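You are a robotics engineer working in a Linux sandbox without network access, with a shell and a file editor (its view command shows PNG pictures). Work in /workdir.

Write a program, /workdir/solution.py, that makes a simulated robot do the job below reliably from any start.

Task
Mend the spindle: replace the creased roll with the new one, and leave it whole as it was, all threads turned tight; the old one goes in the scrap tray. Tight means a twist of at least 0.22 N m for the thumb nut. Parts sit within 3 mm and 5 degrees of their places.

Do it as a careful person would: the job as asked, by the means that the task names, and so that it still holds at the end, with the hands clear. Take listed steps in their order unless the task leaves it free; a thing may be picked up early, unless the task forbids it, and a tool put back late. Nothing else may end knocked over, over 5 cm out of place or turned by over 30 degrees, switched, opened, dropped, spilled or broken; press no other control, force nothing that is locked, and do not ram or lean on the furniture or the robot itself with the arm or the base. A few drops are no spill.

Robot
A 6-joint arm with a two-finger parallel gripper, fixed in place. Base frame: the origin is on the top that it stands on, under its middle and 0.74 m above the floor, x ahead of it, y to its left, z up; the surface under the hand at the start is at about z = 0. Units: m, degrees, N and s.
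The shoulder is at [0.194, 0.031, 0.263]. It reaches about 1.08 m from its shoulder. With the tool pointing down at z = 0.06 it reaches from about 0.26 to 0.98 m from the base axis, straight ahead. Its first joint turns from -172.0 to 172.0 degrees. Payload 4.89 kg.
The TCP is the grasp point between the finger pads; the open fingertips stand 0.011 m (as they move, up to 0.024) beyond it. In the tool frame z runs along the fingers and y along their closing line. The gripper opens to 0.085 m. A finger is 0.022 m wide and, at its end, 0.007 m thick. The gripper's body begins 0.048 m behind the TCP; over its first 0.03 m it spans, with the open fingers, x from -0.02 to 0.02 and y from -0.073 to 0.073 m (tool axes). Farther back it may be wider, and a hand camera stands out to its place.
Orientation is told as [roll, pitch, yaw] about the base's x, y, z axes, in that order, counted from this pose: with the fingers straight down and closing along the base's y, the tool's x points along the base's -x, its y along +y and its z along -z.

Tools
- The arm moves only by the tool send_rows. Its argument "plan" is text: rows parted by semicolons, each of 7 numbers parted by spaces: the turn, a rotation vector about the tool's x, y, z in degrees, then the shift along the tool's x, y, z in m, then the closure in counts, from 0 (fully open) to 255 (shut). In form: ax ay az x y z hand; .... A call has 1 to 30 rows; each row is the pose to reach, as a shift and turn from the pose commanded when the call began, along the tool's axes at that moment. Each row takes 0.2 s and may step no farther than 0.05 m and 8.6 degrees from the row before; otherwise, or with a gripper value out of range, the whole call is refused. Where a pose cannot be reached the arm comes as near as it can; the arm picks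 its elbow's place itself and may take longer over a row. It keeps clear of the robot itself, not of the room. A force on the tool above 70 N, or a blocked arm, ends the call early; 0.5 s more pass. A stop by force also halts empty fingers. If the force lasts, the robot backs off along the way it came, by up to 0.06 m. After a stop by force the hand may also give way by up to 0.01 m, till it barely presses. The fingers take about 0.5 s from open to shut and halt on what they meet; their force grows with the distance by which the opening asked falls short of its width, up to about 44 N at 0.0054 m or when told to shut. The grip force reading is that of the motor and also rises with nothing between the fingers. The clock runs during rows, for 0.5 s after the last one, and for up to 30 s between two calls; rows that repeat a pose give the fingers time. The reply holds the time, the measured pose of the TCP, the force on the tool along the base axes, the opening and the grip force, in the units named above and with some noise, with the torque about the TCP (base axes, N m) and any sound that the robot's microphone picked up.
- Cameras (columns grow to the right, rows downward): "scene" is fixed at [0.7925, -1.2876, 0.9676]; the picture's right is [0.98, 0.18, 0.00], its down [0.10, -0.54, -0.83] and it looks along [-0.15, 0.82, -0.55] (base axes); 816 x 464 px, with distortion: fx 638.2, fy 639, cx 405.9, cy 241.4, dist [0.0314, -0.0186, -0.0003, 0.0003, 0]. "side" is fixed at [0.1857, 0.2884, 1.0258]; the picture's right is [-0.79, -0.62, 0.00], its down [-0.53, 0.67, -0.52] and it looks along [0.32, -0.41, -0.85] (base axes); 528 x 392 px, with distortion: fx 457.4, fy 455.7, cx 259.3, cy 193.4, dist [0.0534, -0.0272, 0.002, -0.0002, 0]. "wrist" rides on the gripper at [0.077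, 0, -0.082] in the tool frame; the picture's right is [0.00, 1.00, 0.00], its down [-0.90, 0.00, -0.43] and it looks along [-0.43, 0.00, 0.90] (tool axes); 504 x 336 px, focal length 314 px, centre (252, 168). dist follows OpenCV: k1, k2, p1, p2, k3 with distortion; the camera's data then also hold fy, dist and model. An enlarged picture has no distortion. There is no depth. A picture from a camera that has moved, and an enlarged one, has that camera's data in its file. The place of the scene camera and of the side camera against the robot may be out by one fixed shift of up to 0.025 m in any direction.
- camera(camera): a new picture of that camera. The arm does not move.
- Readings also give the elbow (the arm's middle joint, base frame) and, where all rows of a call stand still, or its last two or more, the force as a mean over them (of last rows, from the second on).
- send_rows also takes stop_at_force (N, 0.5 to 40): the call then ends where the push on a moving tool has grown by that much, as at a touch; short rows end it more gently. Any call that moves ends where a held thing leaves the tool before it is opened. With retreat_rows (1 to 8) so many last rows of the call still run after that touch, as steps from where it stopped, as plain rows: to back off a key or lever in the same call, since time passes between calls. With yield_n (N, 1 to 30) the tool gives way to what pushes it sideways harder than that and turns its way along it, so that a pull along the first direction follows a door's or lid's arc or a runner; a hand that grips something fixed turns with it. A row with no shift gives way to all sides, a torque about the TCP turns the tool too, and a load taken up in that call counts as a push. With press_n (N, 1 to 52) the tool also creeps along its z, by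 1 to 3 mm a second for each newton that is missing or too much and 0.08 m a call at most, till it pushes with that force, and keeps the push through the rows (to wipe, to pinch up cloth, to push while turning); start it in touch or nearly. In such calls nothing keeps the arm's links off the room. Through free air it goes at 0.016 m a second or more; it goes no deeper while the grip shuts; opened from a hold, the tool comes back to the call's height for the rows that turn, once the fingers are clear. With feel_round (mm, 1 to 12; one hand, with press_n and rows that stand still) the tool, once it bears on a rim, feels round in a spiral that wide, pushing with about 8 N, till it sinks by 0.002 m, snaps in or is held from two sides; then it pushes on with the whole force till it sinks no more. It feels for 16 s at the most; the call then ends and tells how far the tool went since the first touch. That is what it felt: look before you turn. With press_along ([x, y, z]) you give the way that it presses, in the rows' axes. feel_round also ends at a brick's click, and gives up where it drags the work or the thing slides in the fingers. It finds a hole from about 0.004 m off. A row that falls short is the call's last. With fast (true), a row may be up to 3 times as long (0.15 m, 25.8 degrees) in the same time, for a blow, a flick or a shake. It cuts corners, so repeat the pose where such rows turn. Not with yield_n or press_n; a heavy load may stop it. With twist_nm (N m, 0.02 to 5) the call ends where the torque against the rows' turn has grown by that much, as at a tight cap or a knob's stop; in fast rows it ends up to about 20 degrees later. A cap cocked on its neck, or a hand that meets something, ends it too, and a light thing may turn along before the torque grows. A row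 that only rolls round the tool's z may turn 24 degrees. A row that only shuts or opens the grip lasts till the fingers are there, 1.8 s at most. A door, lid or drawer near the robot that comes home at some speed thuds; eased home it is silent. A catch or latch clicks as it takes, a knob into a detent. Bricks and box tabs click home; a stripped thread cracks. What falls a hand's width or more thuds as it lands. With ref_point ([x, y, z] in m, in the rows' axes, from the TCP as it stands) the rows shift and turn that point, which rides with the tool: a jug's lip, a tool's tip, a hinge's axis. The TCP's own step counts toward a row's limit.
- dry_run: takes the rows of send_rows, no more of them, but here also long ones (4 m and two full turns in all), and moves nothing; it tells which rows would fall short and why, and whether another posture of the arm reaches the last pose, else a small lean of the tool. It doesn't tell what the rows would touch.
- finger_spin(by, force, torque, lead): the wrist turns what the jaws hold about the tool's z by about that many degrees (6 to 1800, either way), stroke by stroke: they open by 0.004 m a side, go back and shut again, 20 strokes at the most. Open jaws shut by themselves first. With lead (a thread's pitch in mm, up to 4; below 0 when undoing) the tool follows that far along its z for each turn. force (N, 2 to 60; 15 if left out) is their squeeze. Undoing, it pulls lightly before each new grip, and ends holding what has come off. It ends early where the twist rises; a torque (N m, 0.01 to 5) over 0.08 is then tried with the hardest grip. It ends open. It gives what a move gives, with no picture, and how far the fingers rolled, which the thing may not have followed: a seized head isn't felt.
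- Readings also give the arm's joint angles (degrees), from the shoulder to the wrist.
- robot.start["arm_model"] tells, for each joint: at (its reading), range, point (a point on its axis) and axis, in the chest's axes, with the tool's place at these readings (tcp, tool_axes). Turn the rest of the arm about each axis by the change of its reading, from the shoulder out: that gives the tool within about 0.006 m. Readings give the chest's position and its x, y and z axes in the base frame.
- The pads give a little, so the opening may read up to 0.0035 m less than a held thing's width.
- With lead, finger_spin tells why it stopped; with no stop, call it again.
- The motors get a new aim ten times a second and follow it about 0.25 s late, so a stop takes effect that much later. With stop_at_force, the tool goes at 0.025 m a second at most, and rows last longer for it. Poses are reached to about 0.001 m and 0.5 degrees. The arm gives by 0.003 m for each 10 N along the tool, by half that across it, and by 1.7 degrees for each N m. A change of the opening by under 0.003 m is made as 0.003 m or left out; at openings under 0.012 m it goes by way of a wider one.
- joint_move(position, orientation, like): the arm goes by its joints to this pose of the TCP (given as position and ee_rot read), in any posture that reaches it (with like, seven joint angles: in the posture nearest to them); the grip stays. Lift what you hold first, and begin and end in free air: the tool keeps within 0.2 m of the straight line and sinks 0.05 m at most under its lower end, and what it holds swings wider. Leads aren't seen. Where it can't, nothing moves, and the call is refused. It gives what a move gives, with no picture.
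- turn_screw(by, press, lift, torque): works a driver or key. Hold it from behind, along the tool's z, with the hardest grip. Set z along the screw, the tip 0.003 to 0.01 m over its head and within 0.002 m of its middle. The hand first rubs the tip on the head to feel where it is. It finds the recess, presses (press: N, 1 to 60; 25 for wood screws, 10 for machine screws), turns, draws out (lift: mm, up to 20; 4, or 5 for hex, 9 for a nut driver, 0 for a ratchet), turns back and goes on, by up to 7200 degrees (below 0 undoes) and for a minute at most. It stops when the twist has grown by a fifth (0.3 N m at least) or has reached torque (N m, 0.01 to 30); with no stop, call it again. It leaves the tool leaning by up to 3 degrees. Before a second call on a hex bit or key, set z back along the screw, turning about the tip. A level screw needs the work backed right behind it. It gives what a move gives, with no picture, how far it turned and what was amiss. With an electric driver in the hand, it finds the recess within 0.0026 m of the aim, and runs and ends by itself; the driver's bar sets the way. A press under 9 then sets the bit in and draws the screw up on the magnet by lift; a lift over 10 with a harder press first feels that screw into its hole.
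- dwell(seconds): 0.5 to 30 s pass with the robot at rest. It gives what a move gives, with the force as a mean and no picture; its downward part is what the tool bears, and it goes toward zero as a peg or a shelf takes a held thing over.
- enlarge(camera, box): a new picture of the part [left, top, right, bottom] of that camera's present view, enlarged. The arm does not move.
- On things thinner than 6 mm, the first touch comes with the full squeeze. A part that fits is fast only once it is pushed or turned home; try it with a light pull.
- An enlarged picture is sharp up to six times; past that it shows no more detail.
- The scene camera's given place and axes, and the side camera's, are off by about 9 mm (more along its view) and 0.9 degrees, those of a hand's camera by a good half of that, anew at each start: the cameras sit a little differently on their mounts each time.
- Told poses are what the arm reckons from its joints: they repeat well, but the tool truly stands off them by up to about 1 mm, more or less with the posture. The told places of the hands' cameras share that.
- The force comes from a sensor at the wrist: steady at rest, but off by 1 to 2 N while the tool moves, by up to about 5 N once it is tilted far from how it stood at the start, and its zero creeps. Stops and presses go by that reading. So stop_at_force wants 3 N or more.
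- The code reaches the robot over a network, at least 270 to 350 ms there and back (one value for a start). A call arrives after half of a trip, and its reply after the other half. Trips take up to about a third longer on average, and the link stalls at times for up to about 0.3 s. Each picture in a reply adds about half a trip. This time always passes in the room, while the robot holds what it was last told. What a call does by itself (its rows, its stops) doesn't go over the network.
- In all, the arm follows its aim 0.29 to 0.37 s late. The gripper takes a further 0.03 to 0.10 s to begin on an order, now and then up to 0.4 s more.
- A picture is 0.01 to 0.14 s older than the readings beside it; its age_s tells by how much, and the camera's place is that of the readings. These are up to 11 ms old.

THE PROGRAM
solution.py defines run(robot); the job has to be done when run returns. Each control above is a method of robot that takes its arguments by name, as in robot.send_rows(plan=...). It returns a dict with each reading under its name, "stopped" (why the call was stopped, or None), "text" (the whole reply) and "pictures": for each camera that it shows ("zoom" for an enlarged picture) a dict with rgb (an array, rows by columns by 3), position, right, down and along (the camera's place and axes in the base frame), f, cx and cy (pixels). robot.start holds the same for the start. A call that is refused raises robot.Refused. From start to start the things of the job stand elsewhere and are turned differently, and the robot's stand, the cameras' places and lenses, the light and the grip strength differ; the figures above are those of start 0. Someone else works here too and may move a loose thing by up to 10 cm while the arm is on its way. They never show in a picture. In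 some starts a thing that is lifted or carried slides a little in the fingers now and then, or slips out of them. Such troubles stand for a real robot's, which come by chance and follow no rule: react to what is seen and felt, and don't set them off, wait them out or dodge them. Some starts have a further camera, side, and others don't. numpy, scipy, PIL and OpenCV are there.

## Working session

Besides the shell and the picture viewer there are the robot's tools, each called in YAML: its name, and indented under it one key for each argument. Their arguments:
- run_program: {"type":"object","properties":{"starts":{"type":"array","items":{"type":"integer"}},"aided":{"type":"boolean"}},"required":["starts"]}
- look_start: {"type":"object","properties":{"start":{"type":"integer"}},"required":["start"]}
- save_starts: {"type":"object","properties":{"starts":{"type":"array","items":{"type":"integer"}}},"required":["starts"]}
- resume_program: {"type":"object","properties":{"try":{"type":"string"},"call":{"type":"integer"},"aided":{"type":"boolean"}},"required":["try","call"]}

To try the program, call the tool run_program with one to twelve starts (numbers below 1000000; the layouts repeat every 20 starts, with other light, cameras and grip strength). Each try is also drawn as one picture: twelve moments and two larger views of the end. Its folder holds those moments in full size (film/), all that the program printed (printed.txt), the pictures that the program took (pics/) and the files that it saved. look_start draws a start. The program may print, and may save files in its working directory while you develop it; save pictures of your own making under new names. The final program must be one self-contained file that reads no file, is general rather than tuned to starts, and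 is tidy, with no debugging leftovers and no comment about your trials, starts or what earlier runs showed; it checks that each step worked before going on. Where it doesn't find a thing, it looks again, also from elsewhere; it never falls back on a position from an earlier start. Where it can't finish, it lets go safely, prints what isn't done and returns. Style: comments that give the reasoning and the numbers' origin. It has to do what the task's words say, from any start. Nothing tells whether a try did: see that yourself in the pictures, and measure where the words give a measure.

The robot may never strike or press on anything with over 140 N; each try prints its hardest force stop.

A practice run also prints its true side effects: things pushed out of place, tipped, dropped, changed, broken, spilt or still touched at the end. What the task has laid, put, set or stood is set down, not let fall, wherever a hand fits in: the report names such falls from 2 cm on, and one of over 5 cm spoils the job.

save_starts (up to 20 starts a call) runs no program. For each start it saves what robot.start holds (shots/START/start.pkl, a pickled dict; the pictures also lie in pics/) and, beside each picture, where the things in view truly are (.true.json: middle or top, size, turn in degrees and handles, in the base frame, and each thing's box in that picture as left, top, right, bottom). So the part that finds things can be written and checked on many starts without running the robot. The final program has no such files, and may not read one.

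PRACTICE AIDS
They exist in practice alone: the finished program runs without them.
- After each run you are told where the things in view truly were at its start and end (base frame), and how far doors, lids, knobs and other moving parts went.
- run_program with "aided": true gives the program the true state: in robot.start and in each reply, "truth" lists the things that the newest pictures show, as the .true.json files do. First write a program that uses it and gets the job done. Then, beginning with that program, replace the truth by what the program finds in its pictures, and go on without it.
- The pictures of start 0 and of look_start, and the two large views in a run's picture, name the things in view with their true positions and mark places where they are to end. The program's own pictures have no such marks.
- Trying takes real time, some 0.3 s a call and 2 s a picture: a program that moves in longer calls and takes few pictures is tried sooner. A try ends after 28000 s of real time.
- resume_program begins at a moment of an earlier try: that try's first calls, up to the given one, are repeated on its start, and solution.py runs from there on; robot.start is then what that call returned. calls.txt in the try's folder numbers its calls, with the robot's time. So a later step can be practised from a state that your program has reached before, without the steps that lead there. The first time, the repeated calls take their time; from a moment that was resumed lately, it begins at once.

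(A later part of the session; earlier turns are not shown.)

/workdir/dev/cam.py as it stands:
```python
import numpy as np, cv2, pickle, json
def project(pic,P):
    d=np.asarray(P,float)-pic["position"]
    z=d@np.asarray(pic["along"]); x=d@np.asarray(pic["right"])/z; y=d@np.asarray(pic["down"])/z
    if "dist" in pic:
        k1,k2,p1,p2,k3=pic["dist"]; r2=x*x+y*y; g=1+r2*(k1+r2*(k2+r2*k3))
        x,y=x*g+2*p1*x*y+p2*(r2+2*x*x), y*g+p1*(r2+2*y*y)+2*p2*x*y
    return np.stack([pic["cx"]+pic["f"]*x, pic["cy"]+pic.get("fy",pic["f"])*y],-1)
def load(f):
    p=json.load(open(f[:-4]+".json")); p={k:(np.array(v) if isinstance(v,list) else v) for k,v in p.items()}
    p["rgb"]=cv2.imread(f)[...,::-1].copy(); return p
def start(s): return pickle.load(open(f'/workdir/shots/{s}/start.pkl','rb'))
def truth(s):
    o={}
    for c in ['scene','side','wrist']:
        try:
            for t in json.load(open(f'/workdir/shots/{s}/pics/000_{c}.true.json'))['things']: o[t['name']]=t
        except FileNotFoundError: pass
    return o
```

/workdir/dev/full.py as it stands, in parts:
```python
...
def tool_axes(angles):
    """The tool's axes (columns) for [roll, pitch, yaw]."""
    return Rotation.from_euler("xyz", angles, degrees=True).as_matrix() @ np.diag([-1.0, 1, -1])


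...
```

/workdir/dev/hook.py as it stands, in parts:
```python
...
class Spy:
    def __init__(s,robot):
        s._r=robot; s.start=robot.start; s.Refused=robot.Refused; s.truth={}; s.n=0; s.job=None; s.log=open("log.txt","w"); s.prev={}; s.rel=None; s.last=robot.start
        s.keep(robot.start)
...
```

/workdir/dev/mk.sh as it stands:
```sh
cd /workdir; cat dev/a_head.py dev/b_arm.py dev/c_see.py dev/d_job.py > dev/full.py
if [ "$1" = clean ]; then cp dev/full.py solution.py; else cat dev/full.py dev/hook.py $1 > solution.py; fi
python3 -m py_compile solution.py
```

run_program:
  starts: [43]
  aided: true

```text
start 43: the program ran to its end; ended at 27 s after 14 calls; force stops 0; side effects: none; picture: runs/019_start43/film.png
truly, at the start (base frame, m): lower flange middle [0.488, -0.219, 0.041], turned -45.0 degrees; new roll middle [0.574, -0.416, 0.06], turned 110.0 degrees; upper flange middle [0.488, -0.219, 0.153], turned -45.0 degrees; brake sleeve middle [0.488, -0.219, 0.188], turned -45.0 degrees; thumb nut middle [0.488, -0.219, 0.212], turned -45.0 degrees; creased roll middle [0.488, -0.219, 0.085], turned -45.0 degrees; film scrap top [0.786, -0.466, 0.004], turned -45.0 degrees
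truly, at the end (base frame, m): lower flange middle [0.488, -0.219, 0.041], turned -45.0 degrees; new roll middle [0.574, -0.416, 0.06], turned 110.0 degrees; upper flange middle [0.488, -0.219, 0.153], turned -45.0 degrees; brake sleeve middle [0.488, -0.219, 0.188], turned -45.0 degrees; thumb nut middle [0.488, -0.219, 0.212], turned -45.0 degrees; creased roll middle [0.488, -0.219, 0.085], turned -45.0 degrees; film scrap top [0.786, -0.466, 0.004], turned -45.0 degrees; film spindle leaflet middle [0.515, 0.129, 0.133], turned -57.0 degrees
TypeError: '>' not supported between instances of 'float' and 'function'
```

```bash
cd /workdir; sed -i 's/s.rel=None; s.last=robot.start/s.rel=None; s.sup=0; s.picking=""; s.t0=0; s.last=robot.start/' dev/hook.py; sh dev/mk.sh
```

```text
(no output)
```

run_program:
  starts: [43]
  aided: true

```text
start 43: the program ran to its end; ended at 888 s after 277 calls; force stops 0; side effects: none; picture: runs/020_start43/film.png
truly, at the start (base frame, m): lower flange middle [0.488, -0.219, 0.041], turned -45.0 degrees; new roll middle [0.574, -0.416, 0.06], turned 110.0 degrees; upper flange middle [0.488, -0.219, 0.153], turned -45.0 degrees; brake sleeve middle [0.488, -0.219, 0.188], turned -45.0 degrees; thumb nut middle [0.488, -0.219, 0.212], turned -45.0 degrees; creased roll middle [0.488, -0.219, 0.085], turned -45.0 degrees; film scrap top [0.786, -0.466, 0.004], turned -45.0 degrees
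truly, at the end (base frame, m): lower flange middle [0.488, -0.219, 0.04], turned -45.0 degrees; new roll middle [0.488, -0.219, 0.085], turned 105.0 degrees; upper flange middle [0.488, -0.219, 0.152], turned -44.0 degrees; brake sleeve middle [0.488, -0.219, 0.188], turned -43.0 degrees; thumb nut middle [0.488, -0.219, 0.212], turned -81.0 degrees; creased roll middle [0.79, -0.467, 0.064], turned -52.0 degrees; film scrap top [0.786, -0.466, 0.004], turned -45.0 degrees
The spindle is mended; the thumb nut took 0.40 N m.
```

```bash
cd /workdir; dev/L 020_start43 | grep -v -E 'best_yaw|MOVED thumb|\] find' | cut -c1-150
```

```text
[14] calibrate [ 0.8  2.1  4.2 -4.6 -1.1 -5.5] [ 0.48846551 -0.21916287  0.        ] err [ 0.5 -0.2  0. ] tilt 0 yaw -45.0
[20] survey tray [ 0.788 -0.467  0.004] 42.0 true [ 0.786 -0.466  0.004] roll err [ 0.2 -0.3  0. ] tilt 0 yaw 110.0
[20] take_nut thumb nut
[20] pick thumb nut
[27] sight thumb nut err [ 0.2 -0.   0. ] tilt 0 yaw -45.0
[32] check_hold hold [ 0.2 -0.1 30. ] lean -0.5 True sup 0.97 err [ 0.  -0.1  0.2] tilt 0 yaw -45.0
[35] STOP it has come off its thread and is still held
[35] SLID thumb nut [-1.3  0.4 18.5  0. ] -> [-0.2  0.5 19.4  2. ] z 0.226 t 262.1 held since 135.6
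[35] park thumb nut
[38] still_bare True
[40] SLID thumb nut [-0.3  0.6 19.2  2. ] -> [-0.9 -0.1 19.3  7. ] z 0.033 t 270.6 held since 135.6
[42] check_hold hold [-0.7  0.1 31.6] lean 4.2 True sup 0.95 err [ 0.7 -0.  -0.4] tilt 7 yaw -40.0
[43] SLID thumb nut [-0.9 -0.1 19.3  7. ] -> [-0.2  0.5 19.3  3. ] z 0.034 t 273.2 held since 135.6
[46] lower (0.0, 0.022) -> 0.0000 hold [-0.7  0.1 31.6] lean 4.2 None sup 0.95 err [ 1.3 -0.3 -1. ] tilt 3 yaw -39.0
[48] pick brake sleeve
[55] sight brake sleeve err [ 0.4 -0.2  0. ] tilt 0 yaw -45.0
[60] check_hold hold [-0.9  0.1 31.1] lean -0.0 True sup 0.67 err [ 0.9  0.2 -1. ] tilt 0 yaw -45.0
[60] park brake sleeve
[63] still_bare True
[67] check_hold hold [ 0.5 -0.3 30.1] lean 0.5 True sup 0.91 err [-0.  -0.2  0.1] tilt 1 yaw -45.0
[69] lower (0.0, 0.022) -> 0.0001 hold [ 0.5 -0.3 30.1] lean 0.5 None sup 0.91 err [ 0.5 -0.6  0.1] tilt 0 yaw -45.0
[71] pick upper flange
[78] sight upper flange err [ 0.2  0.4 -0.5] tilt 0 yaw -45.0
[86] check_hold hold [ 0.1 -0.2 50.5] lean 0.4 True sup 0.68 err [ 0.3 -0.5 -0.4] tilt 0 yaw -45.0
[86] park upper flange
[89] still_bare True
[92] check_hold hold [ 0.   0.1 51.3] lean 0.4 True sup 0.96 err [ 0.7 -0.5 -0.6] tilt 0 yaw -44.0
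[95] lower (0.0, 0.022) -> -0.0011 hold [ 0.   0.1 51.3] lean 0.4 None sup 0.96 err [ 0.3  0.1 -1.6] tilt 0 yaw -45.0
[99] pick creased roll
[106] sight creased roll err [ 0.8 -0.5 -0. ] tilt 0 yaw -45.0
[111] check_hold hold [ 64.4 -43.5 105.3] lean 35.2 True sup 0.79 err [ 2.2 -0.4 -0.4] tilt 0 yaw -45.0
[111] scrap creased roll
[117] check_hold hold [ 64.7 -43.5 105.1] lean 35.2 True sup 0.88 err [ 2.7  0.3 -0.9] tilt 0 yaw -51.0
[120] lower (0.004, 0.057999999999999996) -> 0.0002 hold [ 64.7 -43.5 105.1] lean 35.2 None sup 0.88 err [ 2.  -0.5  0.2] tilt 1 yaw -52.0
[124] scrapped creased roll True
[124] pick new roll
[132] sight new roll err [ 1.5 -0.2  0. ] tilt 0 yaw 110.0
[138] check_hold hold [ 65.3 -43.7 104.9] lean 35.1 True sup 0.78 err [ 2.1  0.3 -0. ] tilt 0 yaw 110.0
[138] stack new roll
[141] STOP stopped in row 5: the held thing left the tool; the commanded pose is now the measured one
[141] EXC in stack Lost()
[141] recover new roll
[145] seated new roll False
[145] pick new roll
[153] sight new roll err [ 1.2 -0.5  0. ] tilt 0 yaw 105.0
[157] check_hold hold [ 64.5 -43.4 106. ] lean 34.7 True sup 0.91 err [ 0.8 -0.1 -0.1] tilt 0 yaw 105.0
[157] stack new roll
[161] check_hold hold [ 64.5 -43.5 106.1] lean 34.7 True sup 0.95 err [ 1.4 -0.1  0.1] tilt 0 yaw 105.0
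[165] lower (0.025, 0.055) -> -0.0003 hold [ 64.5 -43.5 106.1] lean 34.7 None sup 0.95 err [ 1.2 -0.5 -0.3] tilt 0 yaw 105.0
[170] locate new roll [ 0.4886 -0.2188  0.0245] err [ 0.6  0.2 -0.5] tilt 0 yaw 105.0
[170] seated new roll True
[170] pick upper flange
[179] sight upper flange err [-0.3 -0.  -0.5] tilt 0 yaw -45.0
[182] check_hold hold [ 0.   0.5 50.5] lean 0.3 True sup 0.99 err [ 0.8 -0.5 -0.9] tilt 0 yaw -44.0
[182] stack upper flange
[186] check_hold hold [-0.1  0.  50.7] lean 0.3 True sup 0.96 err [ 0.5 -0.2 -0.6] tilt 0 yaw -44.0
[189] check_hold hold [ 0.6  0.1 50.7] lean 0.8 True sup 0.94 err [-0.1 -0.2 -0.4] tilt 0 yaw -44.0
[189] lower (0.129, 0.216) -> 0.0671 hold [ 0.6  0.1 50.7] lean 0.8 None sup 0.94 err [-0.1 -0.2 -0.4] tilt 0 yaw -44.0
[190] STOP stopped in row 3: it sank and bears again, or is held from two sides; the commanded pose is now the measured one
[191] lower (0.129, 0.216) -> -0.0007 hold [ 0.6  0.1 50.7] lean 0.8 None sup 0.94 err [ 0.2  0.2 -1.2] tilt 0 yaw -44.0
[196] locate upper flange [ 0.4884 -0.219   0.1292] err [ 0.4 -0.  -0.3] tilt 0 yaw -44.0
[196] seated upper flange True
[196] pick brake sleeve
[206] sight brake sleeve err [ 0.8 -0.2  0. ] tilt 0 yaw -45.0
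[208] MOVED brake sleeve [ 0.708 -0.239  0.012] -> [ 0.752 -0.19   0.012] tilt 0 hand [0.7087, -0.239, 0.0301]
[222] sight brake sleeve err [0.7 0.1 0. ] tilt 0 yaw -44.0
[229] check_hold hold [-0.9  0.1 30.3] lean 0.8 True sup 0.98 err [ 1.2  0.2 -0.3] tilt 0 yaw -43.0
[229] stack brake sleeve
[234] check_hold hold [-1.2  0.1 30.7] lean 0.6 True sup 0.89 err [ 1.   0.3 -0.3] tilt 0 yaw -43.0
[237] lower (0.176, 0.216) -> -0.0006 hold [-1.2  0.1 30.7] lean 0.6 None sup 0.89 err [ 0.3  0.3 -0.6] tilt 0 yaw -43.0
[242] locate brake sleeve [ 0.4882 -0.2195  0.175 ] err [ 0.2 -0.5 -1. ] tilt 0 yaw -43.0
[242] seated brake sleeve True
[242] take_nut thumb nut
[242] pick thumb nut
[252] sight thumb nut err [0.2 0.  0. ] tilt 0 yaw -39.0
[257] check_hold hold [ 0.2 -0.1 30.1] lean -0.6 True sup 0.95 err [0.1 0.1 0.1] tilt 1 yaw -39.0
[257] screw_on thumb nut
[262] check_hold hold [ 0.2 -0.6 29.4] lean -0.4 True sup 0.97 err [-0.1 -0.2  0.6] tilt 1 yaw -39.0
[266] lower (0.209, 0.216) -> 0.0005 hold [ 0.2 -0.6 29.4] lean -0.4 None sup 0.97 err [-0.1 -0.9  0.5] tilt 0 yaw -39.0
[269] STOP the twist at the wrist rose to the torque asked for
[276] locate thumb nut [ 0.4881 -0.219   0.2004] err [0.1 0.  0.4] tilt 0 yaw -81.0
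[276] seated thumb nut True
[276] fastened True torque 0.40
```

run_program:
  starts: [52,53,54,55,56,57,58,59,60,61]
  aided: true

```text
start 52: the program ran to its end; ended at 830 s after 239 calls; force stops 0; side effects: none; picture: runs/021_start52/film.png
truly, at the start (base frame, m): lower flange middle [0.45, 0.29, 0.041], turned 0.0 degrees; new roll middle [0.644, 0.207, 0.06], turned 100.0 degrees; upper flange middle [0.45, 0.29, 0.153], turned 0.0 degrees; brake sleeve middle [0.45, 0.29, 0.188], turned 0.0 degrees; thumb nut middle [0.45, 0.29, 0.212], turned 0.0 degrees; creased roll middle [0.45, 0.29, 0.085], turned 0.0 degrees; film scrap top [0.752, 0.464, 0.004], turned -24.0 degrees
truly, at the end (base frame, m): lower flange middle [0.45, 0.29, 0.04], turned -1.0 degrees; new roll middle [0.449, 0.29, 0.085], turned 100.0 degrees; upper flange middle [0.45, 0.29, 0.152], turned 0.0 degrees; brake sleeve middle [0.45, 0.29, 0.188], turned -1.0 degrees; thumb nut middle [0.45, 0.29, 0.212], turned -61.0 degrees; creased roll middle [0.758, 0.466, 0.064], turned -2.0 degrees; film scrap top [0.752, 0.464, 0.004], turned -24.0 degrees
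The spindle is mended; the thumb nut took 0.41 N m.

start 53: the program ran to its end; ended at 985 s after 332 calls; force stops 0; side effects: none; picture: runs/021_start53/film.png
truly, at the start (base frame, m): lower flange middle [0.45, 0.19, 0.041], turned 0.0 degrees; new roll middle [0.648, 0.143, 0.06], turned 96.0 degrees; upper flange middle [0.45, 0.19, 0.153], turned 0.0 degrees; brake sleeve middle [0.45, 0.19, 0.188], turned 0.0 degrees; thumb nut middle [0.45, 0.19, 0.212], turned 0.0 degrees; creased roll middle [0.45, 0.19, 0.085], turned 0.0 degrees; film scrap top [0.799, 0.373, 0.004], turned 20.0 degrees
truly, at the end (base frame, m): lower flange middle [0.45, 0.19, 0.04], turned -1.0 degrees; new roll middle [0.449, 0.19, 0.085], turned 92.0 degrees; upper flange middle [0.45, 0.19, 0.152], turned 5.0 degrees; brake sleeve middle [0.45, 0.191, 0.188], turned 46.0 degrees; thumb nut middle [0.45, 0.19, 0.212], turned -35.0 degrees; creased roll middle [0.802, 0.378, 0.064], turned 2.0 degrees; film scrap top [0.799, 0.373, 0.004], turned 20.0 degrees
The spindle is mended; the thumb nut took 0.40 N m.

start 54: the program ran to its end; ended at 828 s after 242 calls; force stops 0; side effects: none; picture: runs/021_start54/film.png
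truly, at the start (base frame, m): lower flange middle [0.523, -0.255, 0.041], turned -45.0 degrees; new roll middle [0.637, -0.361, 0.06], turned 64.0 degrees; upper flange middle [0.523, -0.255, 0.153], turned -45.0 degrees; brake sleeve middle [0.523, -0.255, 0.188], turned -45.0 degrees; thumb nut middle [0.523, -0.255, 0.212], turned -45.0 degrees; creased roll middle [0.523, -0.255, 0.085], turned -45.0 degrees; film scrap top [0.872, -0.44, 0.004], turned -73.0 degrees
truly, at the end (base frame, m): lower flange middle [0.523, -0.255, 0.04], turned -44.0 degrees; new roll middle [0.523, -0.254, 0.085], turned 63.0 degrees; upper flange middle [0.524, -0.254, 0.152], turned -44.0 degrees; brake sleeve middle [0.524, -0.255, 0.188], turned -48.0 degrees; thumb nut middle [0.523, -0.255, 0.212], turned -85.0 degrees; creased roll middle [0.874, -0.442, 0.064], turned -45.0 degrees; film scrap top [0.872, -0.44, 0.004], turned -73.0 degrees
The spindle is mended; the thumb nut took 0.46 N m.

start 55: the program ran to its end; ended at 847 s after 252 calls; force stops 0; side effects: none; picture: runs/021_start55/film.png
truly, at the start (base frame, m): lower flange middle [0.255, 0.382, 0.041], turned 45.0 degrees; new roll middle [0.42, 0.454, 0.06], turned 80.0 degrees; upper flange middle [0.255, 0.382, 0.153], turned 45.0 degrees; brake sleeve middle [0.255, 0.382, 0.188], turned 45.0 degrees; thumb nut middle [0.255, 0.382, 0.212], turned 45.0 degrees; creased roll middle [0.255, 0.382, 0.085], turned 45.0 degrees; film scrap top [0.305, 0.732, 0.004], turned 22.0 degrees
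truly, at the end (base frame, m): lower flange middle [0.255, 0.382, 0.04], turned 43.0 degrees; new roll middle [0.255, 0.383, 0.085], turned 89.0 degrees; upper flange middle [0.255, 0.382, 0.152], turned 44.0 degrees; brake sleeve middle [0.254, 0.382, 0.188], turned 42.0 degrees; thumb nut middle [0.255, 0.382, 0.212], turned -3.0 degrees; creased roll middle [0.301, 0.738, 0.064], turned 85.0 degrees; film scrap top [0.305, 0.732, 0.004], turned 22.0 degrees
The spindle is mended; the thumb nut took 0.51 N m.

start 56: the program ran to its end; ended at 874 s after 262 calls; force stops 0; side effects: none; picture: runs/021_start56/film.png
truly, at the start (base frame, m): lower flange middle [0.523, -0.113, 0.041], turned -45.0 degrees; new roll middle [0.639, -0.388, 0.06], turned -17.0 degrees; upper flange middle [0.523, -0.113, 0.153], turned -45.0 degrees; brake sleeve middle [0.523, -0.113, 0.188], turned -45.0 degrees; thumb nut middle [0.523, -0.113, 0.212], turned -45.0 degrees; creased roll middle [0.523, -0.113, 0.085], turned -45.0 degrees; film scrap top [0.752, -0.179, 0.004], turned -58.0 degrees
truly, at the end (base frame, m): lower flange middle [0.523, -0.113, 0.04], turned -45.0 degrees; new roll middle [0.523, -0.113, 0.085], turned -19.0 degrees; upper flange middle [0.524, -0.113, 0.152], turned -48.0 degrees; brake sleeve middle [0.523, -0.113, 0.188], turned -47.0 degrees; thumb nut middle [0.523, -0.113, 0.212], turned -108.0 degrees; creased roll middle [0.759, -0.181, 0.064], turned -47.0 degrees; film scrap top [0.752, -0.179, 0.004], turned -58.0 degrees; film spindle leaflet middle [0.55, 0.155, 0.133], turned -50.0 degrees; scrap tray middle [0.752, -0.179, 0.018], turned -58.0 degrees
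The spindle is mended; the thumb nut took 0.44 N m.

start 57: the program ran to its end; ended at 846 s after 229 calls; force stops 0; side effects: none; picture: runs/021_start57/film.png
truly, at the start (base frame, m): lower flange middle [0.453, -0.255, 0.041], turned -45.0 degrees; new roll middle [0.58, -0.523, 0.06], turned 91.0 degrees; upper flange middle [0.453, -0.255, 0.153], turned -45.0 degrees; brake sleeve middle [0.453, -0.255, 0.188], turned -45.0 degrees; thumb nut middle [0.453, -0.255, 0.212], turned -45.0 degrees; creased roll middle [0.453, -0.255, 0.085], turned -45.0 degrees; film scrap top [0.781, -0.302, 0.004], turned -32.0 degrees
truly, at the end (base frame, m): lower flange middle [0.452, -0.255, 0.04], turned -45.0 degrees; new roll middle [0.452, -0.255, 0.085], turned 90.0 degrees; upper flange middle [0.453, -0.255, 0.152], turned -44.0 degrees; brake sleeve middle [0.452, -0.255, 0.188], turned -46.0 degrees; thumb nut middle [0.453, -0.255, 0.212], turned -86.0 degrees; creased roll middle [0.785, -0.302, 0.064], turned -37.0 degrees; film scrap top [0.781, -0.302, 0.004], turned -32.0 degrees
The spindle is mended; the thumb nut took 0.40 N m.

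start 58: the program ran to its end; ended at 481 s after 137 calls; force stops 0; side effects: none; picture: runs/021_start58/film.png
truly, at the start (base frame, m): lower flange middle [0.523, -0.113, 0.041], turned -45.0 degrees; new roll middle [0.704, -0.155, 0.06], turned 129.0 degrees; upper flange middle [0.523, -0.113, 0.153], turned -45.0 degrees; brake sleeve middle [0.523, -0.113, 0.188], turned -45.0 degrees; thumb nut middle [0.523, -0.113, 0.212], turned -45.0 degrees; creased roll middle [0.523, -0.113, 0.085], turned -45.0 degrees; film scrap top [0.865, -0.29, 0.004], turned -55.0 degrees; film spindle leaflet middle [0.479, 0.245, 0.133], turned -42.0 degrees
truly, at the end (base frame, m): lower flange middle [0.523, -0.113, 0.041], turned -46.0 degrees; new roll middle [0.704, -0.155, 0.06], turned 129.0 degrees; upper flange middle [0.584, -0.483, 0.024], turned -45.0 degrees; brake sleeve middle [0.613, -0.313, 0.012], turned -45.0 degrees; thumb nut middle [0.474, -0.334, 0.012], turned -57.0 degrees; creased roll middle [0.871, -0.293, 0.064], turned -13.0 degrees; film scrap top [0.865, -0.29, 0.004], turned -55.0 degrees; scrap tray middle [0.865, -0.29, 0.018], turned -55.0 degrees
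Stopped: the arm was stopped on its way (stopped in row 3: the arm was blocked (forearm on something outside); the commanded pose is now the measured one). Not done: put on the new roll; put on the upper flange; put on the brake sleeve; screw the thumb nut tight.

start 59: the program ran to its end; ended at 916 s after 272 calls; force stops 0; side effects: none; picture: runs/021_start59/film.png
truly, at the start (base frame, m): lower flange middle [0.559, -0.219, 0.041], turned -45.0 degrees; new roll middle [0.605, -0.432, 0.06], turned -71.0 degrees; upper flange middle [0.559, -0.219, 0.153], turned -45.0 degrees; brake sleeve middle [0.559, -0.219, 0.188], turned -45.0 degrees; thumb nut middle [0.559, -0.219, 0.212], turned -45.0 degrees; creased roll middle [0.559, -0.219, 0.085], turned -45.0 degrees; film scrap top [0.838, -0.408, 0.004], turned -40.0 degrees; film spindle leaflet middle [0.428, 0.192, 0.133], turned -47.0 degrees
truly, at the end (base frame, m): lower flange middle [0.558, -0.219, 0.04], turned -46.0 degrees; new roll middle [0.559, -0.219, 0.085], turned -72.0 degrees; upper flange middle [0.559, -0.219, 0.152], turned -45.0 degrees; brake sleeve middle [0.559, -0.22, 0.188], turned -44.0 degrees; thumb nut middle [0.559, -0.219, 0.212], turned -79.0 degrees; creased roll middle [0.841, -0.407, 0.064], turned -51.0 degrees; film scrap top [0.838, -0.407, 0.004], turned -40.0 degrees
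The spindle is mended; the thumb nut took 0.39 N m.

start 60: the program ran to its end; ended at 678 s after 228 calls; force stops 0; side effects: none; picture: runs/021_start60/film.png
truly, at the start (base frame, m): lower flange middle [0.559, -0.148, 0.041], turned -45.0 degrees; new roll middle [0.65, -0.363, 0.06], turned 77.0 degrees; upper flange middle [0.559, -0.148, 0.153], turned -45.0 degrees; brake sleeve middle [0.559, -0.148, 0.188], turned -45.0 degrees; thumb nut middle [0.559, -0.148, 0.212], turned -45.0 degrees; creased roll middle [0.559, -0.148, 0.085], turned -45.0 degrees; film scrap top [0.885, -0.216, 0.004], turned -26.0 degrees
truly, at the end (base frame, m): lower flange middle [0.559, -0.149, 0.041], turned -46.0 degrees; new roll middle [0.559, -0.149, 0.085], turned 76.0 degrees; upper flange middle [0.559, -0.149, 0.153], turned -45.0 degrees; brake sleeve middle [0.348, -0.372, 0.013], turned -8.0 degrees; thumb nut middle [0.449, -0.349, 0.012], turned -45.0 degrees; creased roll middle [0.892, -0.211, 0.064], turned -43.0 degrees; film scrap top [0.885, -0.216, 0.004], turned -26.0 degrees
Stopped: the brake sleeve could not be gripped. Not done: put on the brake sleeve; screw the thumb nut tight.

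start 61: the program ran to its end; ended at 804 s after 230 calls; force stops 0; side effects: none; picture: runs/021_start61/film.png
truly, at the start (base frame, m): lower flange middle [0.523, -0.113, 0.041], turned -45.0 degrees; new roll middle [0.592, -0.314, 0.06], turned -142.0 degrees; upper flange middle [0.523, -0.113, 0.153], turned -45.0 degrees; brake sleeve middle [0.523, -0.113, 0.188], turned -45.0 degrees; thumb nut middle [0.523, -0.113, 0.212], turned -45.0 degrees; creased roll middle [0.523, -0.113, 0.085], turned -45.0 degrees; film scrap top [0.802, -0.133, 0.004], turned -44.0 degrees
truly, at the end (base frame, m): lower flange middle [0.523, -0.113, 0.04], turned -45.0 degrees; new roll middle [0.522, -0.113, 0.085], turned -142.0 degrees; upper flange middle [0.523, -0.113, 0.152], turned -45.0 degrees; brake sleeve middle [0.523, -0.113, 0.188], turned -45.0 degrees; thumb nut middle [0.523, -0.113, 0.212], turned -87.0 degrees; creased roll middle [0.807, -0.133, 0.064], turned -42.0 degrees; film scrap top [0.802, -0.133, 0.004], turned -44.0 degrees
The spindle is mended; the thumb nut took 0.66 N m.
```

```bash
cd /workdir; dev/T $(cd runs; ls -d 021_*) | cut -c1-160
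```

```text
== 021_start52
[205] sight thumb nut NONE
[238] fastened True torque 0.41
   feel_round: 0
== 021_start53
[132] STOP stopped in row 5: the held thing left the tool; the commanded pose is now the measured one
[132] EXC in stack Lost()
[136] seated new roll False
[180] HEARD ['heard: thud']
[180] STOP stopped in row 13: the held thing left the tool; the commanded pose is now the measured one
[180] EXC in stack Lost()
[184] seated upper flange False
[201] STOP stopped in row 6: the held thing left the tool; the commanded pose is now the measured one
[201] EXC in stack Lost()
[205] seated upper flange False
[213] MOVED upper flange [0.695 0.009 0.024] -> [0.722 0.083 0.024] tilt 0 hand [0.696, 0.0094, 0.1106]
[214] sight upper flange NONE
[264] STOP stopped in row 6: the held thing left the tool; the commanded pose is now the measured one
[264] EXC in stack Lost()
[268] seated brake sleeve False
[331] fastened True torque 0.40
   feel_round: 2
== 021_start54
[62] SLID brake sleeve [ 0.8  0.1 18.7  0. ] -> [ 0.4  0.2 18.5  2. ] z 0.032 t 307.5 held since 303.8
[177] MOVED brake sleeve [ 0.323 -0.344  0.012] -> [ 0.338 -0.256  0.012] tilt 0 hand [0.3242, -0.3457, 0.0298]
[231] SLID thumb nut [-0.4 -0.2 17.6  2. ] -> [ 0.1 -0.8 17.9  0. ] z 0.221 t 647.0 held since 640.3
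[241] fastened True torque 0.46
   feel_round: 0
== 021_start55
[251] fastened True torque 0.51
   feel_round: 1
== 021_start56
[36] SLID thumb nut [-0.4  0.7 17.6  0. ] -> [-1.1  0.7 18.6  2. ] z 0.226 t 269.8 held since 138.8
[189] MOVED brake sleeve [ 0.354 -0.253  0.012] -> [ 0.273 -0.308  0.012] tilt 0 hand [0.3559, -0.2535, 0.0293]
[217] SLID brake sleeve [ 1.  -0.3 17.6  0. ] -> [ 0.7  0.  19.8  0. ] z 0.188 t 632.1 held since 620.3
[261] fastened True torque 0.44
   feel_round: 2
== 021_start57
[84] still_bare False
[228] fastened True torque 0.40
   feel_round: 0
== 021_start58
[35] SLID thumb nut [-0.3  0.  19.2  0. ] -> [-0.1  0.1 20.1  2. ] z 0.226 t 266.5 held since 137.2
[80] check_hold hold [ 0.1 -0.1 49.3] lean -0.2 True sup 0.59 err [ 0.3  0.2 -0.1] tilt 0 yaw -45.0
[123] STOP stopped in row 15: the arm was blocked (forearm on something outside); the commanded pose is now the measured one
[135] STOP stopped in row 3: the arm was blocked (forearm on something outside); the commanded pose is now the measured one
[135] EXC in pick Unfinished('the arm was stopped on its way (stopped in row 3: the arm was blocked (forearm on something outside); the commanded pose is now th
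   feel_round: 0
== 021_start59
[59] check_hold hold [-3.9 -0.3 33.4] lean -4.3 True sup 0.56 err [ 4.1 -1.7 -3. ] tilt 0 yaw -45.0
[77] check_hold hold [ 0.  -0.  30.1] lean 0.4 True sup 0.59 err [ 0.3 -0.  -0.5] tilt 0 yaw -44.0
[179] MOVED upper flange [ 0.298 -0.259  0.024] -> [ 0.323 -0.169  0.024] tilt 0 hand [0.2997, -0.2593, 0.05]
[261] SLID thumb nut [-0.3 -0.7 18.3  2. ] -> [-0.4 -0.  18.3  0. ] z 0.221 t 729.1 held since 720.3
[271] fastened True torque 0.39
   feel_round: 0
== 021_start60
[35] SLID thumb nut [-0.7 -0.7 19.2  0. ] -> [-0.2 -0.6 19.9  2. ] z 0.226 t 265.6 held since 137.4
[63] HEARD ['heard: thud']
[63] STOP stopped in row 9: the held thing left the tool; the commanded pose is now the measured one
[63] SLID brake sleeve [-0.2 -0.  18.5  0. ] -> [ -17.6 -112.8  210.    56. ] z 0.018 t 309.9 held since 307.3
[63] EXC in park Lost()
[103] SLID creased roll [ 31.5 -43.6  55.6   0. ] -> [ 28.7 -42.2  59.9   4. ] z 0.274 t 389.7 held since 387.0
[104] SLID creased roll [ 28.7 -42.2  59.9   4. ] -> [ 26.5 -41.8  65.1   8. ] z 0.114 t 393.9 held since 387.0
[105] check_hold hold [ 54.8 -43.8 119.4] lean 27.9 True sup 0.57 err [ 0.  -2.2 -1.2] tilt 8 yaw -44.0
[106] SLID creased roll [ 26.5 -41.8  65.1   8. ] -> [ 26.3 -41.8  65.    2. ] z 0.12 t 396.2 held since 387.0
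[107] lower (0.004, 0.057999999999999996) -> -0.0012 hold [ 54.8 -43.8 119.4] lean 27.9 None sup 0.57 err [ 0.8 -1.7 -2.2] tilt 1 yaw -45.0
[177] sight brake sleeve NONE
[189] sight brake sleeve NONE
[201] sight brake sleeve NONE
[213] sight brake sleeve NONE
[225] sight brake sleeve NONE
[227] EXC in pick Unfinished('the brake sleeve could not be gripped')
   feel_round: 1
== 021_start61
[229] fastened True torque 0.66
   feel_round: 1
```

```bash
cd /workdir; grep -E '^\[(11[6-9]|12[0-9]|13[0-7])\]' runs/021_start58/log.txt | cut -c1-175; grep -E '^\[(19[6-9]|20[0-9]|21[0-4])\]' runs/021_start52/log.txt | grep -v '   \.' | cut -c1-150; ls runs/021_start58/film
```

```text
[118] best_yaw new roll [ 0.705 -0.155  0.   ] wanted -12 -> -32
[119]   . send_rows  t 426.2 [0.6686, -0.1465, 0.3098] [0.2, 0.0, -12.7] F [0.6, -0.6, -0.5] T [0.1, 0.11, 0.0] op 0.0349  
[120]   . send_rows  t 428.7 [0.7223, -0.1141, 0.3102] [0.1, -34.9, -32.0] F [1.2, -1.2, -1.2] T [0.09, -0.01, -0.01] op 0.0349  
[121]   . send_rows {'stop_at_force': 4} t 434.8 [0.722, -0.1147, 0.1829] [0.1, -34.9, -32.0] F [0.9, -1.4, -0.9] T [0.13, -0.03, 0.03] op 0.0349  
[122] sight new roll err [0.1 0.  0. ] tilt 0 yaw 129.0
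[123]   . send_rows {'stop_at_force': 4} t 440.4 [0.7184, -0.1194, 0.1413] [0.4, -35.6, -32.1] F [1.6, -1.3, -1.7] T [0.09, 0.0, -0.03] op 0.0349 STOP stopped in row 15: the a
[123] STOP stopped in row 15: the arm was blocked (forearm on something outside); the commanded pose is now the measured one
[124]   . send_rows {'stop_at_force': 10} t 447.3 [0.7181, -0.1194, 0.2895] [0.4, -35.6, -32.2] F [1.4, -1.4, -1.5] T [0.09, -0.02, -0.03] op 0.0349  ['hardest press of base, 
[125]   . send_rows {'stop_at_force': 10} t 449.3 [0.7183, -0.1194, 0.3101] [0.4, -35.7, -32.2] F [1.3, -1.7, -1.6] T [0.12, -0.03, 0.01] op 0.0349  ['hardest press of base, t
[125] find new roll
[126]   . send_rows  t 451.8 [0.6671, -0.1474, 0.3104] [-0.1, -0.2, -12.4] F [1.0, -0.3, -0.3] T [0.07, 0.17, -0.01] op 0.0349  ['hardest press of base, trunk or arm so far: 7
[129] best_yaw new roll [ 0.704 -0.155  0.   ] wanted -12 -> -32
[130]   . send_rows  t 454.3 [0.6671, -0.1474, 0.3101] [-0.1, -0.2, -12.4] F [0.8, -0.4, -0.3] T [0.08, 0.16, 0.0] op 0.0349  ['hardest press of base, trunk or arm so far: 77 
[131]   . send_rows  t 456.9 [0.7222, -0.1139, 0.3102] [0.3, -34.7, -32.3] F [0.8, -1.3, -1.4] T [0.09, -0.07, 0.01] op 0.0349  ['hardest press of base, trunk or arm so far: 7
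[132]   . send_rows {'stop_at_force': 4} t 463.0 [0.7219, -0.1148, 0.1828] [0.3, -34.7, -32.3] F [1.2, -1.4, -1.2] T [0.11, -0.02, 0.01] op 0.0349  ['hardest press of base, tr
[133] sight new roll err [0.1 0.1 0. ] tilt 0 yaw 129.0
[134]   . send_rows {'stop_at_force': 4} t 467.5 [0.7234, -0.1157, 0.1302] [0.5, -35.3, -32.4] F [1.2, -1.4, -1.5] T [0.1, -0.04, 0.0] op 0.0349  ['the forearm leant on someth
[135]   . send_rows  t 469.5 [0.7179, -0.1204, 0.1406] [0.5, -35.4, -32.4] F [1.1, -1.4, -1.1] T [0.12, -0.02, 0.01] op 0.0349 STOP stopped in row 3: the arm was blocked (fore
[135] STOP stopped in row 3: the arm was blocked (forearm on something outside); the commanded pose is now the measured one
[135] EXC in pick Unfinished('the arm was stopped on its way (stopped in row 3: the arm was blocked (forearm on something outside); the commanded pose is now the measured one)
[136]   . send_rows {'stop_at_force': 10} t 476.5 [0.7177, -0.1199, 0.2904] [0.5, -35.4, -32.5] F [1.1, -1.6, -1.3] T [0.13, -0.03, 0.0] op 0.0349  ['hardest press of base, tr
[137]   . send_rows {'stop_at_force': 10} t 481.0 [0.7177, -0.1198, 0.3797] [0.5, -35.5, -32.5] F [1.2, -1.3, -1.8] T [0.08, -0.05, -0.02] op 0.0349  ['hardest press of base, 
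[199] best_yaw thumb nut [0.394 0.227 0.   ] wanted 33 -> 53
[205] sight thumb nut NONE
[207] find thumb nut
[211] best_yaw thumb nut [0.502 0.071 0.   ] wanted 33 -> 33
00_0s.png
01_16s.png
02_36s.png
03_51s.png
04_137s.png
05_266s.png
06_299s.png
07_322s.png
08_345s.png
09_385s.png
10_452s.png
11_481s.png
```

View /workdir/runs/021_start58/film.png

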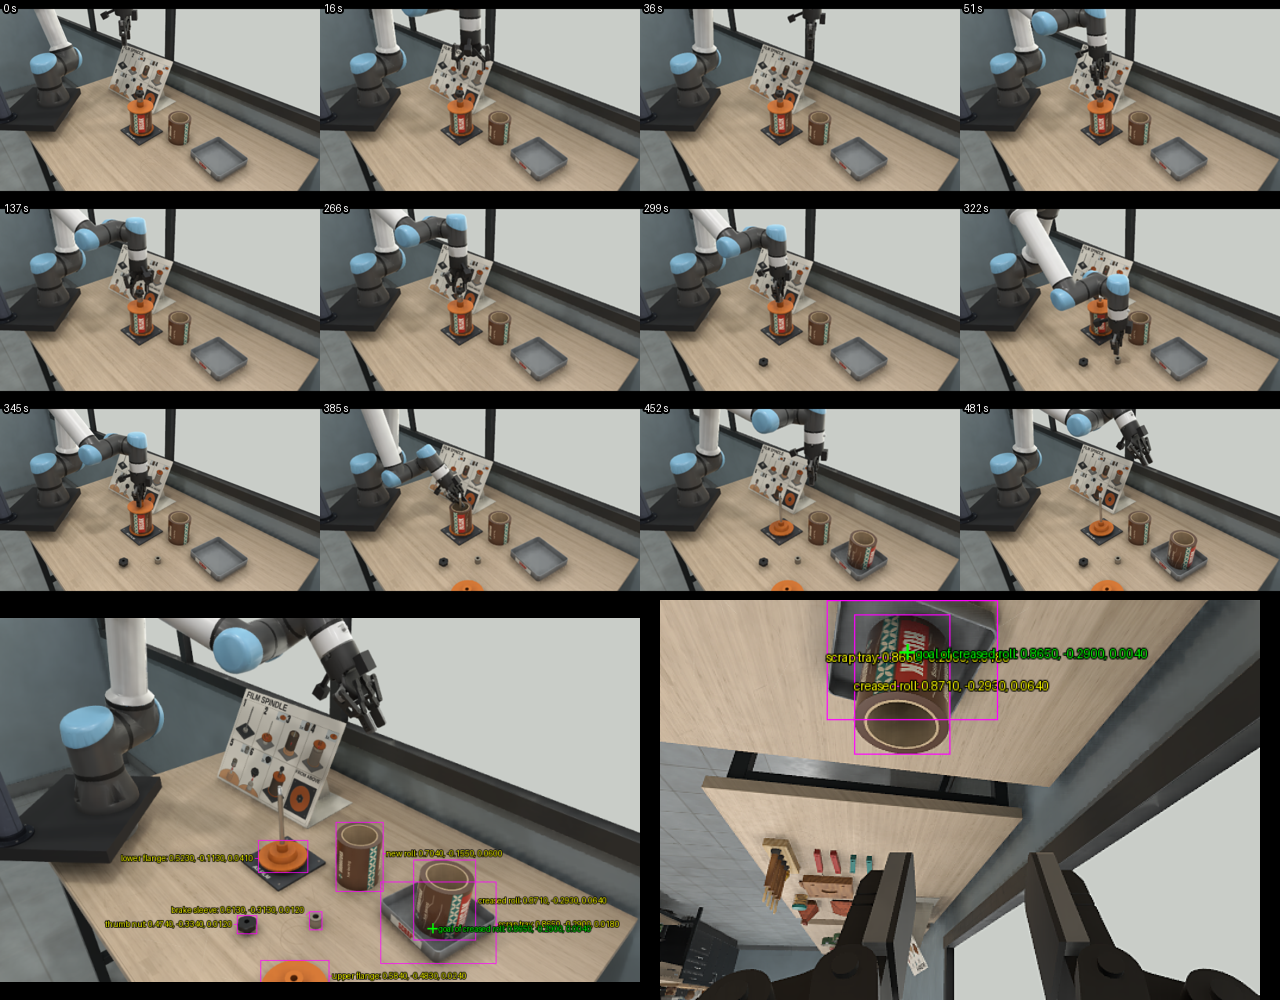

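```bash
cd /workdir; python3 - <<'EOF'
import sys; sys.path.insert(0,'dev')
from cam import start
import json
s=start(18); m=s["arm_model"]
print({k:v for k,v in m.items() if k!="joints"} if isinstance(m,dict) else type(m))
for j in (m["joints"] if isinstance(m,dict) and "joints" in m else m): print(j)
print([k for k in s if k not in("pictures",)]); print(s["joint angles"],s["position"],s["chest position"],s["chest axes"], s["elbow"])
EOF
grep -E '^\[(123|124|134|135|137)\]   ' runs/021_start58/log.txt | cut -c130-420; grep -l 'hardest press' runs/0*/log.txt
```

```text
{'at': [-3.22, -17.06, 0.0, 106.5, 89.56, 89.94, -3.2], 'range': [[-170.0, 170.0], [-95.0, 112.0], [0.0, 0.0], [2.0, 164.0], [-66.0, 273.0], [-170.0, 170.0], [-175.0, 175.0]], 'point': [[0.06, 0.0, 0.0], [0.0677, 0.1378, 0.0], [0.0677, 0.1378, 0.0], [-0.0641, 0.014, 0.4063], [0.3273, -0.008, 0.4102], [0.3344, 0.1188, 0.4102], [0.4345, 0.1132, 0.3104]], 'axis': [[0.0, 0.0, 1.0], [0.0562, 0.9984, 0.0], [0.0, 0.0, 0.0], [0.0562, 0.9984, 0.0], [-0.0562, -0.9984, 0.0], [-0.9984, 0.0562, -0.0021], [0.0022, 0.0009, -1.0]], 'slides': [False, False, False, False, False, False, False], 'tcp': [0.4348, 0.1134, 0.1683], 'tool_axes': [[-1.0, 0.0003, -0.0022], [0.0003, 1.0, 0.0009], [0.0022, 0.0009, -1.0]]}
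at
range
point
axis
slides
tcp
tool_axes
['stopped', 'text', 'clock', 'position', 'ee_rot', 'ft_force', 'ft_torque', 'opening', 'gripper_force', 'joint angles', 'elbow', 'chest position', 'chest axes', 'arm_model']
[-3.2, -17.1, 0.0, 106.5, 89.6, 89.9, -3.2] [0.4348, 0.1136, 0.4312] [0.0, 0.0001, 0.2631] [[1.0, 0.0, 0.0], [0.0, 1.0, 0.0], [0.0, 0.0, 1.0]] [-0.0641, 0.014, 0.669]
-0.03] op 0.0349 STOP stopped in row 15: the arm was blocked (forearm on something outside); the commanded pose  ['the forearm leant on something, up to 77 N', 'hardest press of base, trunk or arm so far: 77 N', 'stops so far: 1']
2, -0.03] op 0.0349  ['hardest press of base, trunk or arm so far: 77 N', 'stops so far: 1']
 0.0] op 0.0349  ['the forearm leant on something, up to 65 N', 'hardest press of base, trunk or arm so far: 77 N', 'stops so far: 1']
OP stopped in row 3: the arm was blocked (forearm on something outside); the commanded pose i ['the forearm leant on something, up to 80 N', 'hardest press of base, trunk or arm so far: 79 N', 'stops so far: 2']
5, -0.02] op 0.0349  ['hardest press of base, trunk or arm so far: 79 N', 'stops so far: 2']
runs/021_start58/log.txt
```

View /workdir/runs/021_start58/film/09_385s.png

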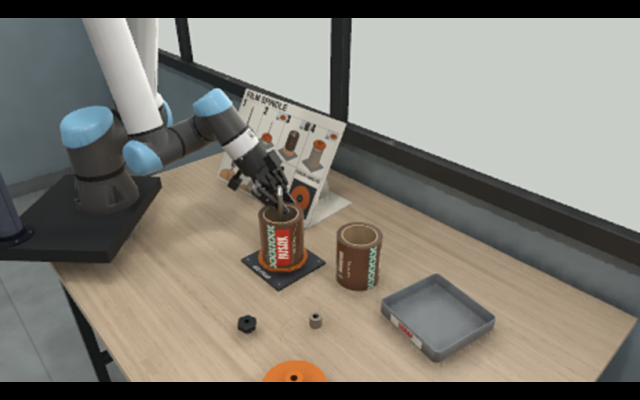

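```bash
cd /workdir; cat > dev/t5.py <<'EOF'
import sys; sys.path.insert(0,'dev')
from full import *
for P,e in (([0.7184,-0.1194,0.1413],[0.4,-35.6,-32.1]),([0.7234,-0.1157,0.1302],[0.5,-35.3,-32.4]),([0.7179,-0.1204,0.1406],[0.5,-35.4,-32.4])):
    z=tool_axes(e)[:,2]; W=np.array(P)-0.242*z; w=W-[0.06,0,0]
    q=np.arctan2(w[1],w[0])-np.arcsin(0.134/np.hypot(w[0],w[1])); n=np.array([-np.sin(q),np.cos(q),0])
    a=np.cross(n,z); p5=W+0.1*a/np.linalg.norm(a); p4=p5-0.127*n
    R=np.array([0.523,-0.113,0.216]); s=(R-p4)@n
    print(np.round(p4,3),np.round(p5,3),"along",round(s,3),"dist",round(np.linalg.norm(R-p4-s*n),4))
EOF
python3 dev/t5.py; ls runs/021_start60/pics | sed -n '30,60p' | tr '\n' ' '; grep -E '^\[(6[3-9]|16[7-9]|17[0-7])\]' runs/021_start60/log.txt | cut -c1-140
```

```text
[ 0.479 -0.139  0.281] [ 0.521 -0.019  0.281] along 0.039 dist 0.0727
[ 0.486 -0.137  0.271] [ 0.526 -0.016  0.271] along 0.034 dist 0.0616
[ 0.479 -0.14   0.281] [ 0.521 -0.02   0.281] along 0.04 dist 0.0726
034_zoom.png 039_wrist.json 039_wrist.png 040_zoom.json 040_zoom.png 049_scene.json 049_scene.png 051_wrist.json 051_wrist.png 052_zoom.json 052_zoom.png 063_wrist.json 063_wrist.png 064_zoom.json 064_zoom.png 070_wrist.json 070_wrist.png 071_zoom.json 071_zoom.png 074_scene.json 074_scene.png 080_wrist.json 080_wrist.png 087_wrist.json 087_wrist.png 090_wrist.json 090_wrist.png 093_scene.json 093_scene.png 096_wrist.json 096_wrist.png [63]   . send_rows  t 309.9 [0.3584, -0.2487, 0.2288] [0.5, -0.5, -14.7] F [-0.2, -0.7, 0.1] T [0.08, -0.02, 0.01] op 0.0 STOP stopped in ro
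[63] HEARD ['heard: thud']
[63] STOP stopped in row 9: the held thing left the tool; the commanded pose is now the measured one
[63] SLID brake sleeve [-0.2 -0.  18.5  0. ] -> [ -17.6 -112.8  210.    56. ] z 0.018 t 309.9 held since 307.3
[63] EXC in park Lost()
[63] recover brake sleeve
[64]   . send_rows  t 311.4 [0.3584, -0.2488, 0.2288] [0.4, -0.5, -14.7] F [-0.1, -0.7, 0.4] T [0.1, -0.01, 0.01] op 0.0439  
[65]   . send_rows {'stop_at_force': 10} t 315.8 [0.3579, -0.2486, 0.3098] [0.3, -0.5, -14.7] F [-0.2, -1.0, -0.2] T [0.14, -0.04, 0.0] op 0
[65] find brake sleeve
[66]   . send_rows  t 317.7 [0.328, -0.2271, 0.31] [0.0, 0.1, -34.7] F [0.2, -0.9, -0.2] T [0.14, 0.03, 0.01] op 0.0439  
[67] pick upper flange
[69] best_yaw upper flange [ 0.559 -0.149  0.129] wanted -15 -> -15
[167] locate upper flange [ 0.5588 -0.149   0.1291] err [-0.2 -0.  -0.4] tilt 0 yaw -45.0
[167] seated upper flange True
[167] pick brake sleeve
[167] find brake sleeve
[168]   . send_rows  t 529.5 [0.3151, -0.3246, 0.3109] [-0.3, -0.1, -45.7] F [0.1, -1.0, -0.6] T [0.13, 0.0, 0.01] op 0.0499  
[171] best_yaw brake sleeve [ 0.346 -0.368  0.   ] wanted -14 -> -24
[172]   . send_rows  t 532.2 [0.315, -0.3246, 0.3108] [-0.2, -0.1, -45.8] F [0.6, -1.2, -0.6] T [0.18, 0.08, 0.01] op 0.0444  
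[173]   . send_rows  t 534.1 [0.3469, -0.3685, 0.3105] [0.3, 0.0, -24.6] F [-0.1, -1.5, -0.2] T [0.21, -0.01, 0.01] op 0.0439  
[174]   . send_rows {'stop_at_force': 4} t 541.0 [0.3468, -0.369, 0.1631] [0.3, -0.1, -24.6] F [0.1, -1.5, 0.0] T [0.2, 0.0, 0.02] op 0.0439
[175]   . send_rows {'stop_at_force': 4} t 545.0 [0.3464, -0.3687, 0.0902] [0.3, -0.1, -24.6] F [0.1, -1.0, -0.1] T [0.14, 0.01, 0.02] op 0.
[177] sight brake sleeve NONE
```

```bash
cd /workdir; R=runs/021_start60/pics; ls $R | grep png | sed -n '38,62p' | tr '\n' ' '; python3 - <<'EOF'
import cv2,glob,numpy as np
R='runs/021_start60/pics/'
fs=sorted(glob.glob(R+'*_wrist.png'))
ims=[cv2.imread(f) for f in (R+'080_wrist.png',fs[-2],fs[-1])]
sc=cv2.imread('runs/021_start58/film/11_481s.png'); 
cv2.imwrite('m.png',np.hstack(ims))
EOF
```

```text
142_wrist.png 146_wrist.png 157_wrist.png 158_zoom.png 160_wrist.png 167_wrist.png 174_wrist.png 178_wrist.png 181_wrist.png 188_wrist.png 189_zoom.png 191_wrist.png 198_wrist.png 199_zoom.png 204_wrist.png 211_wrist.png 212_zoom.png 217_wrist.png 224_wrist.png 225_zoom.png 230_wrist.png 237_wrist.png 238_zoom.png 242_wrist.png 250_wrist.png 
```

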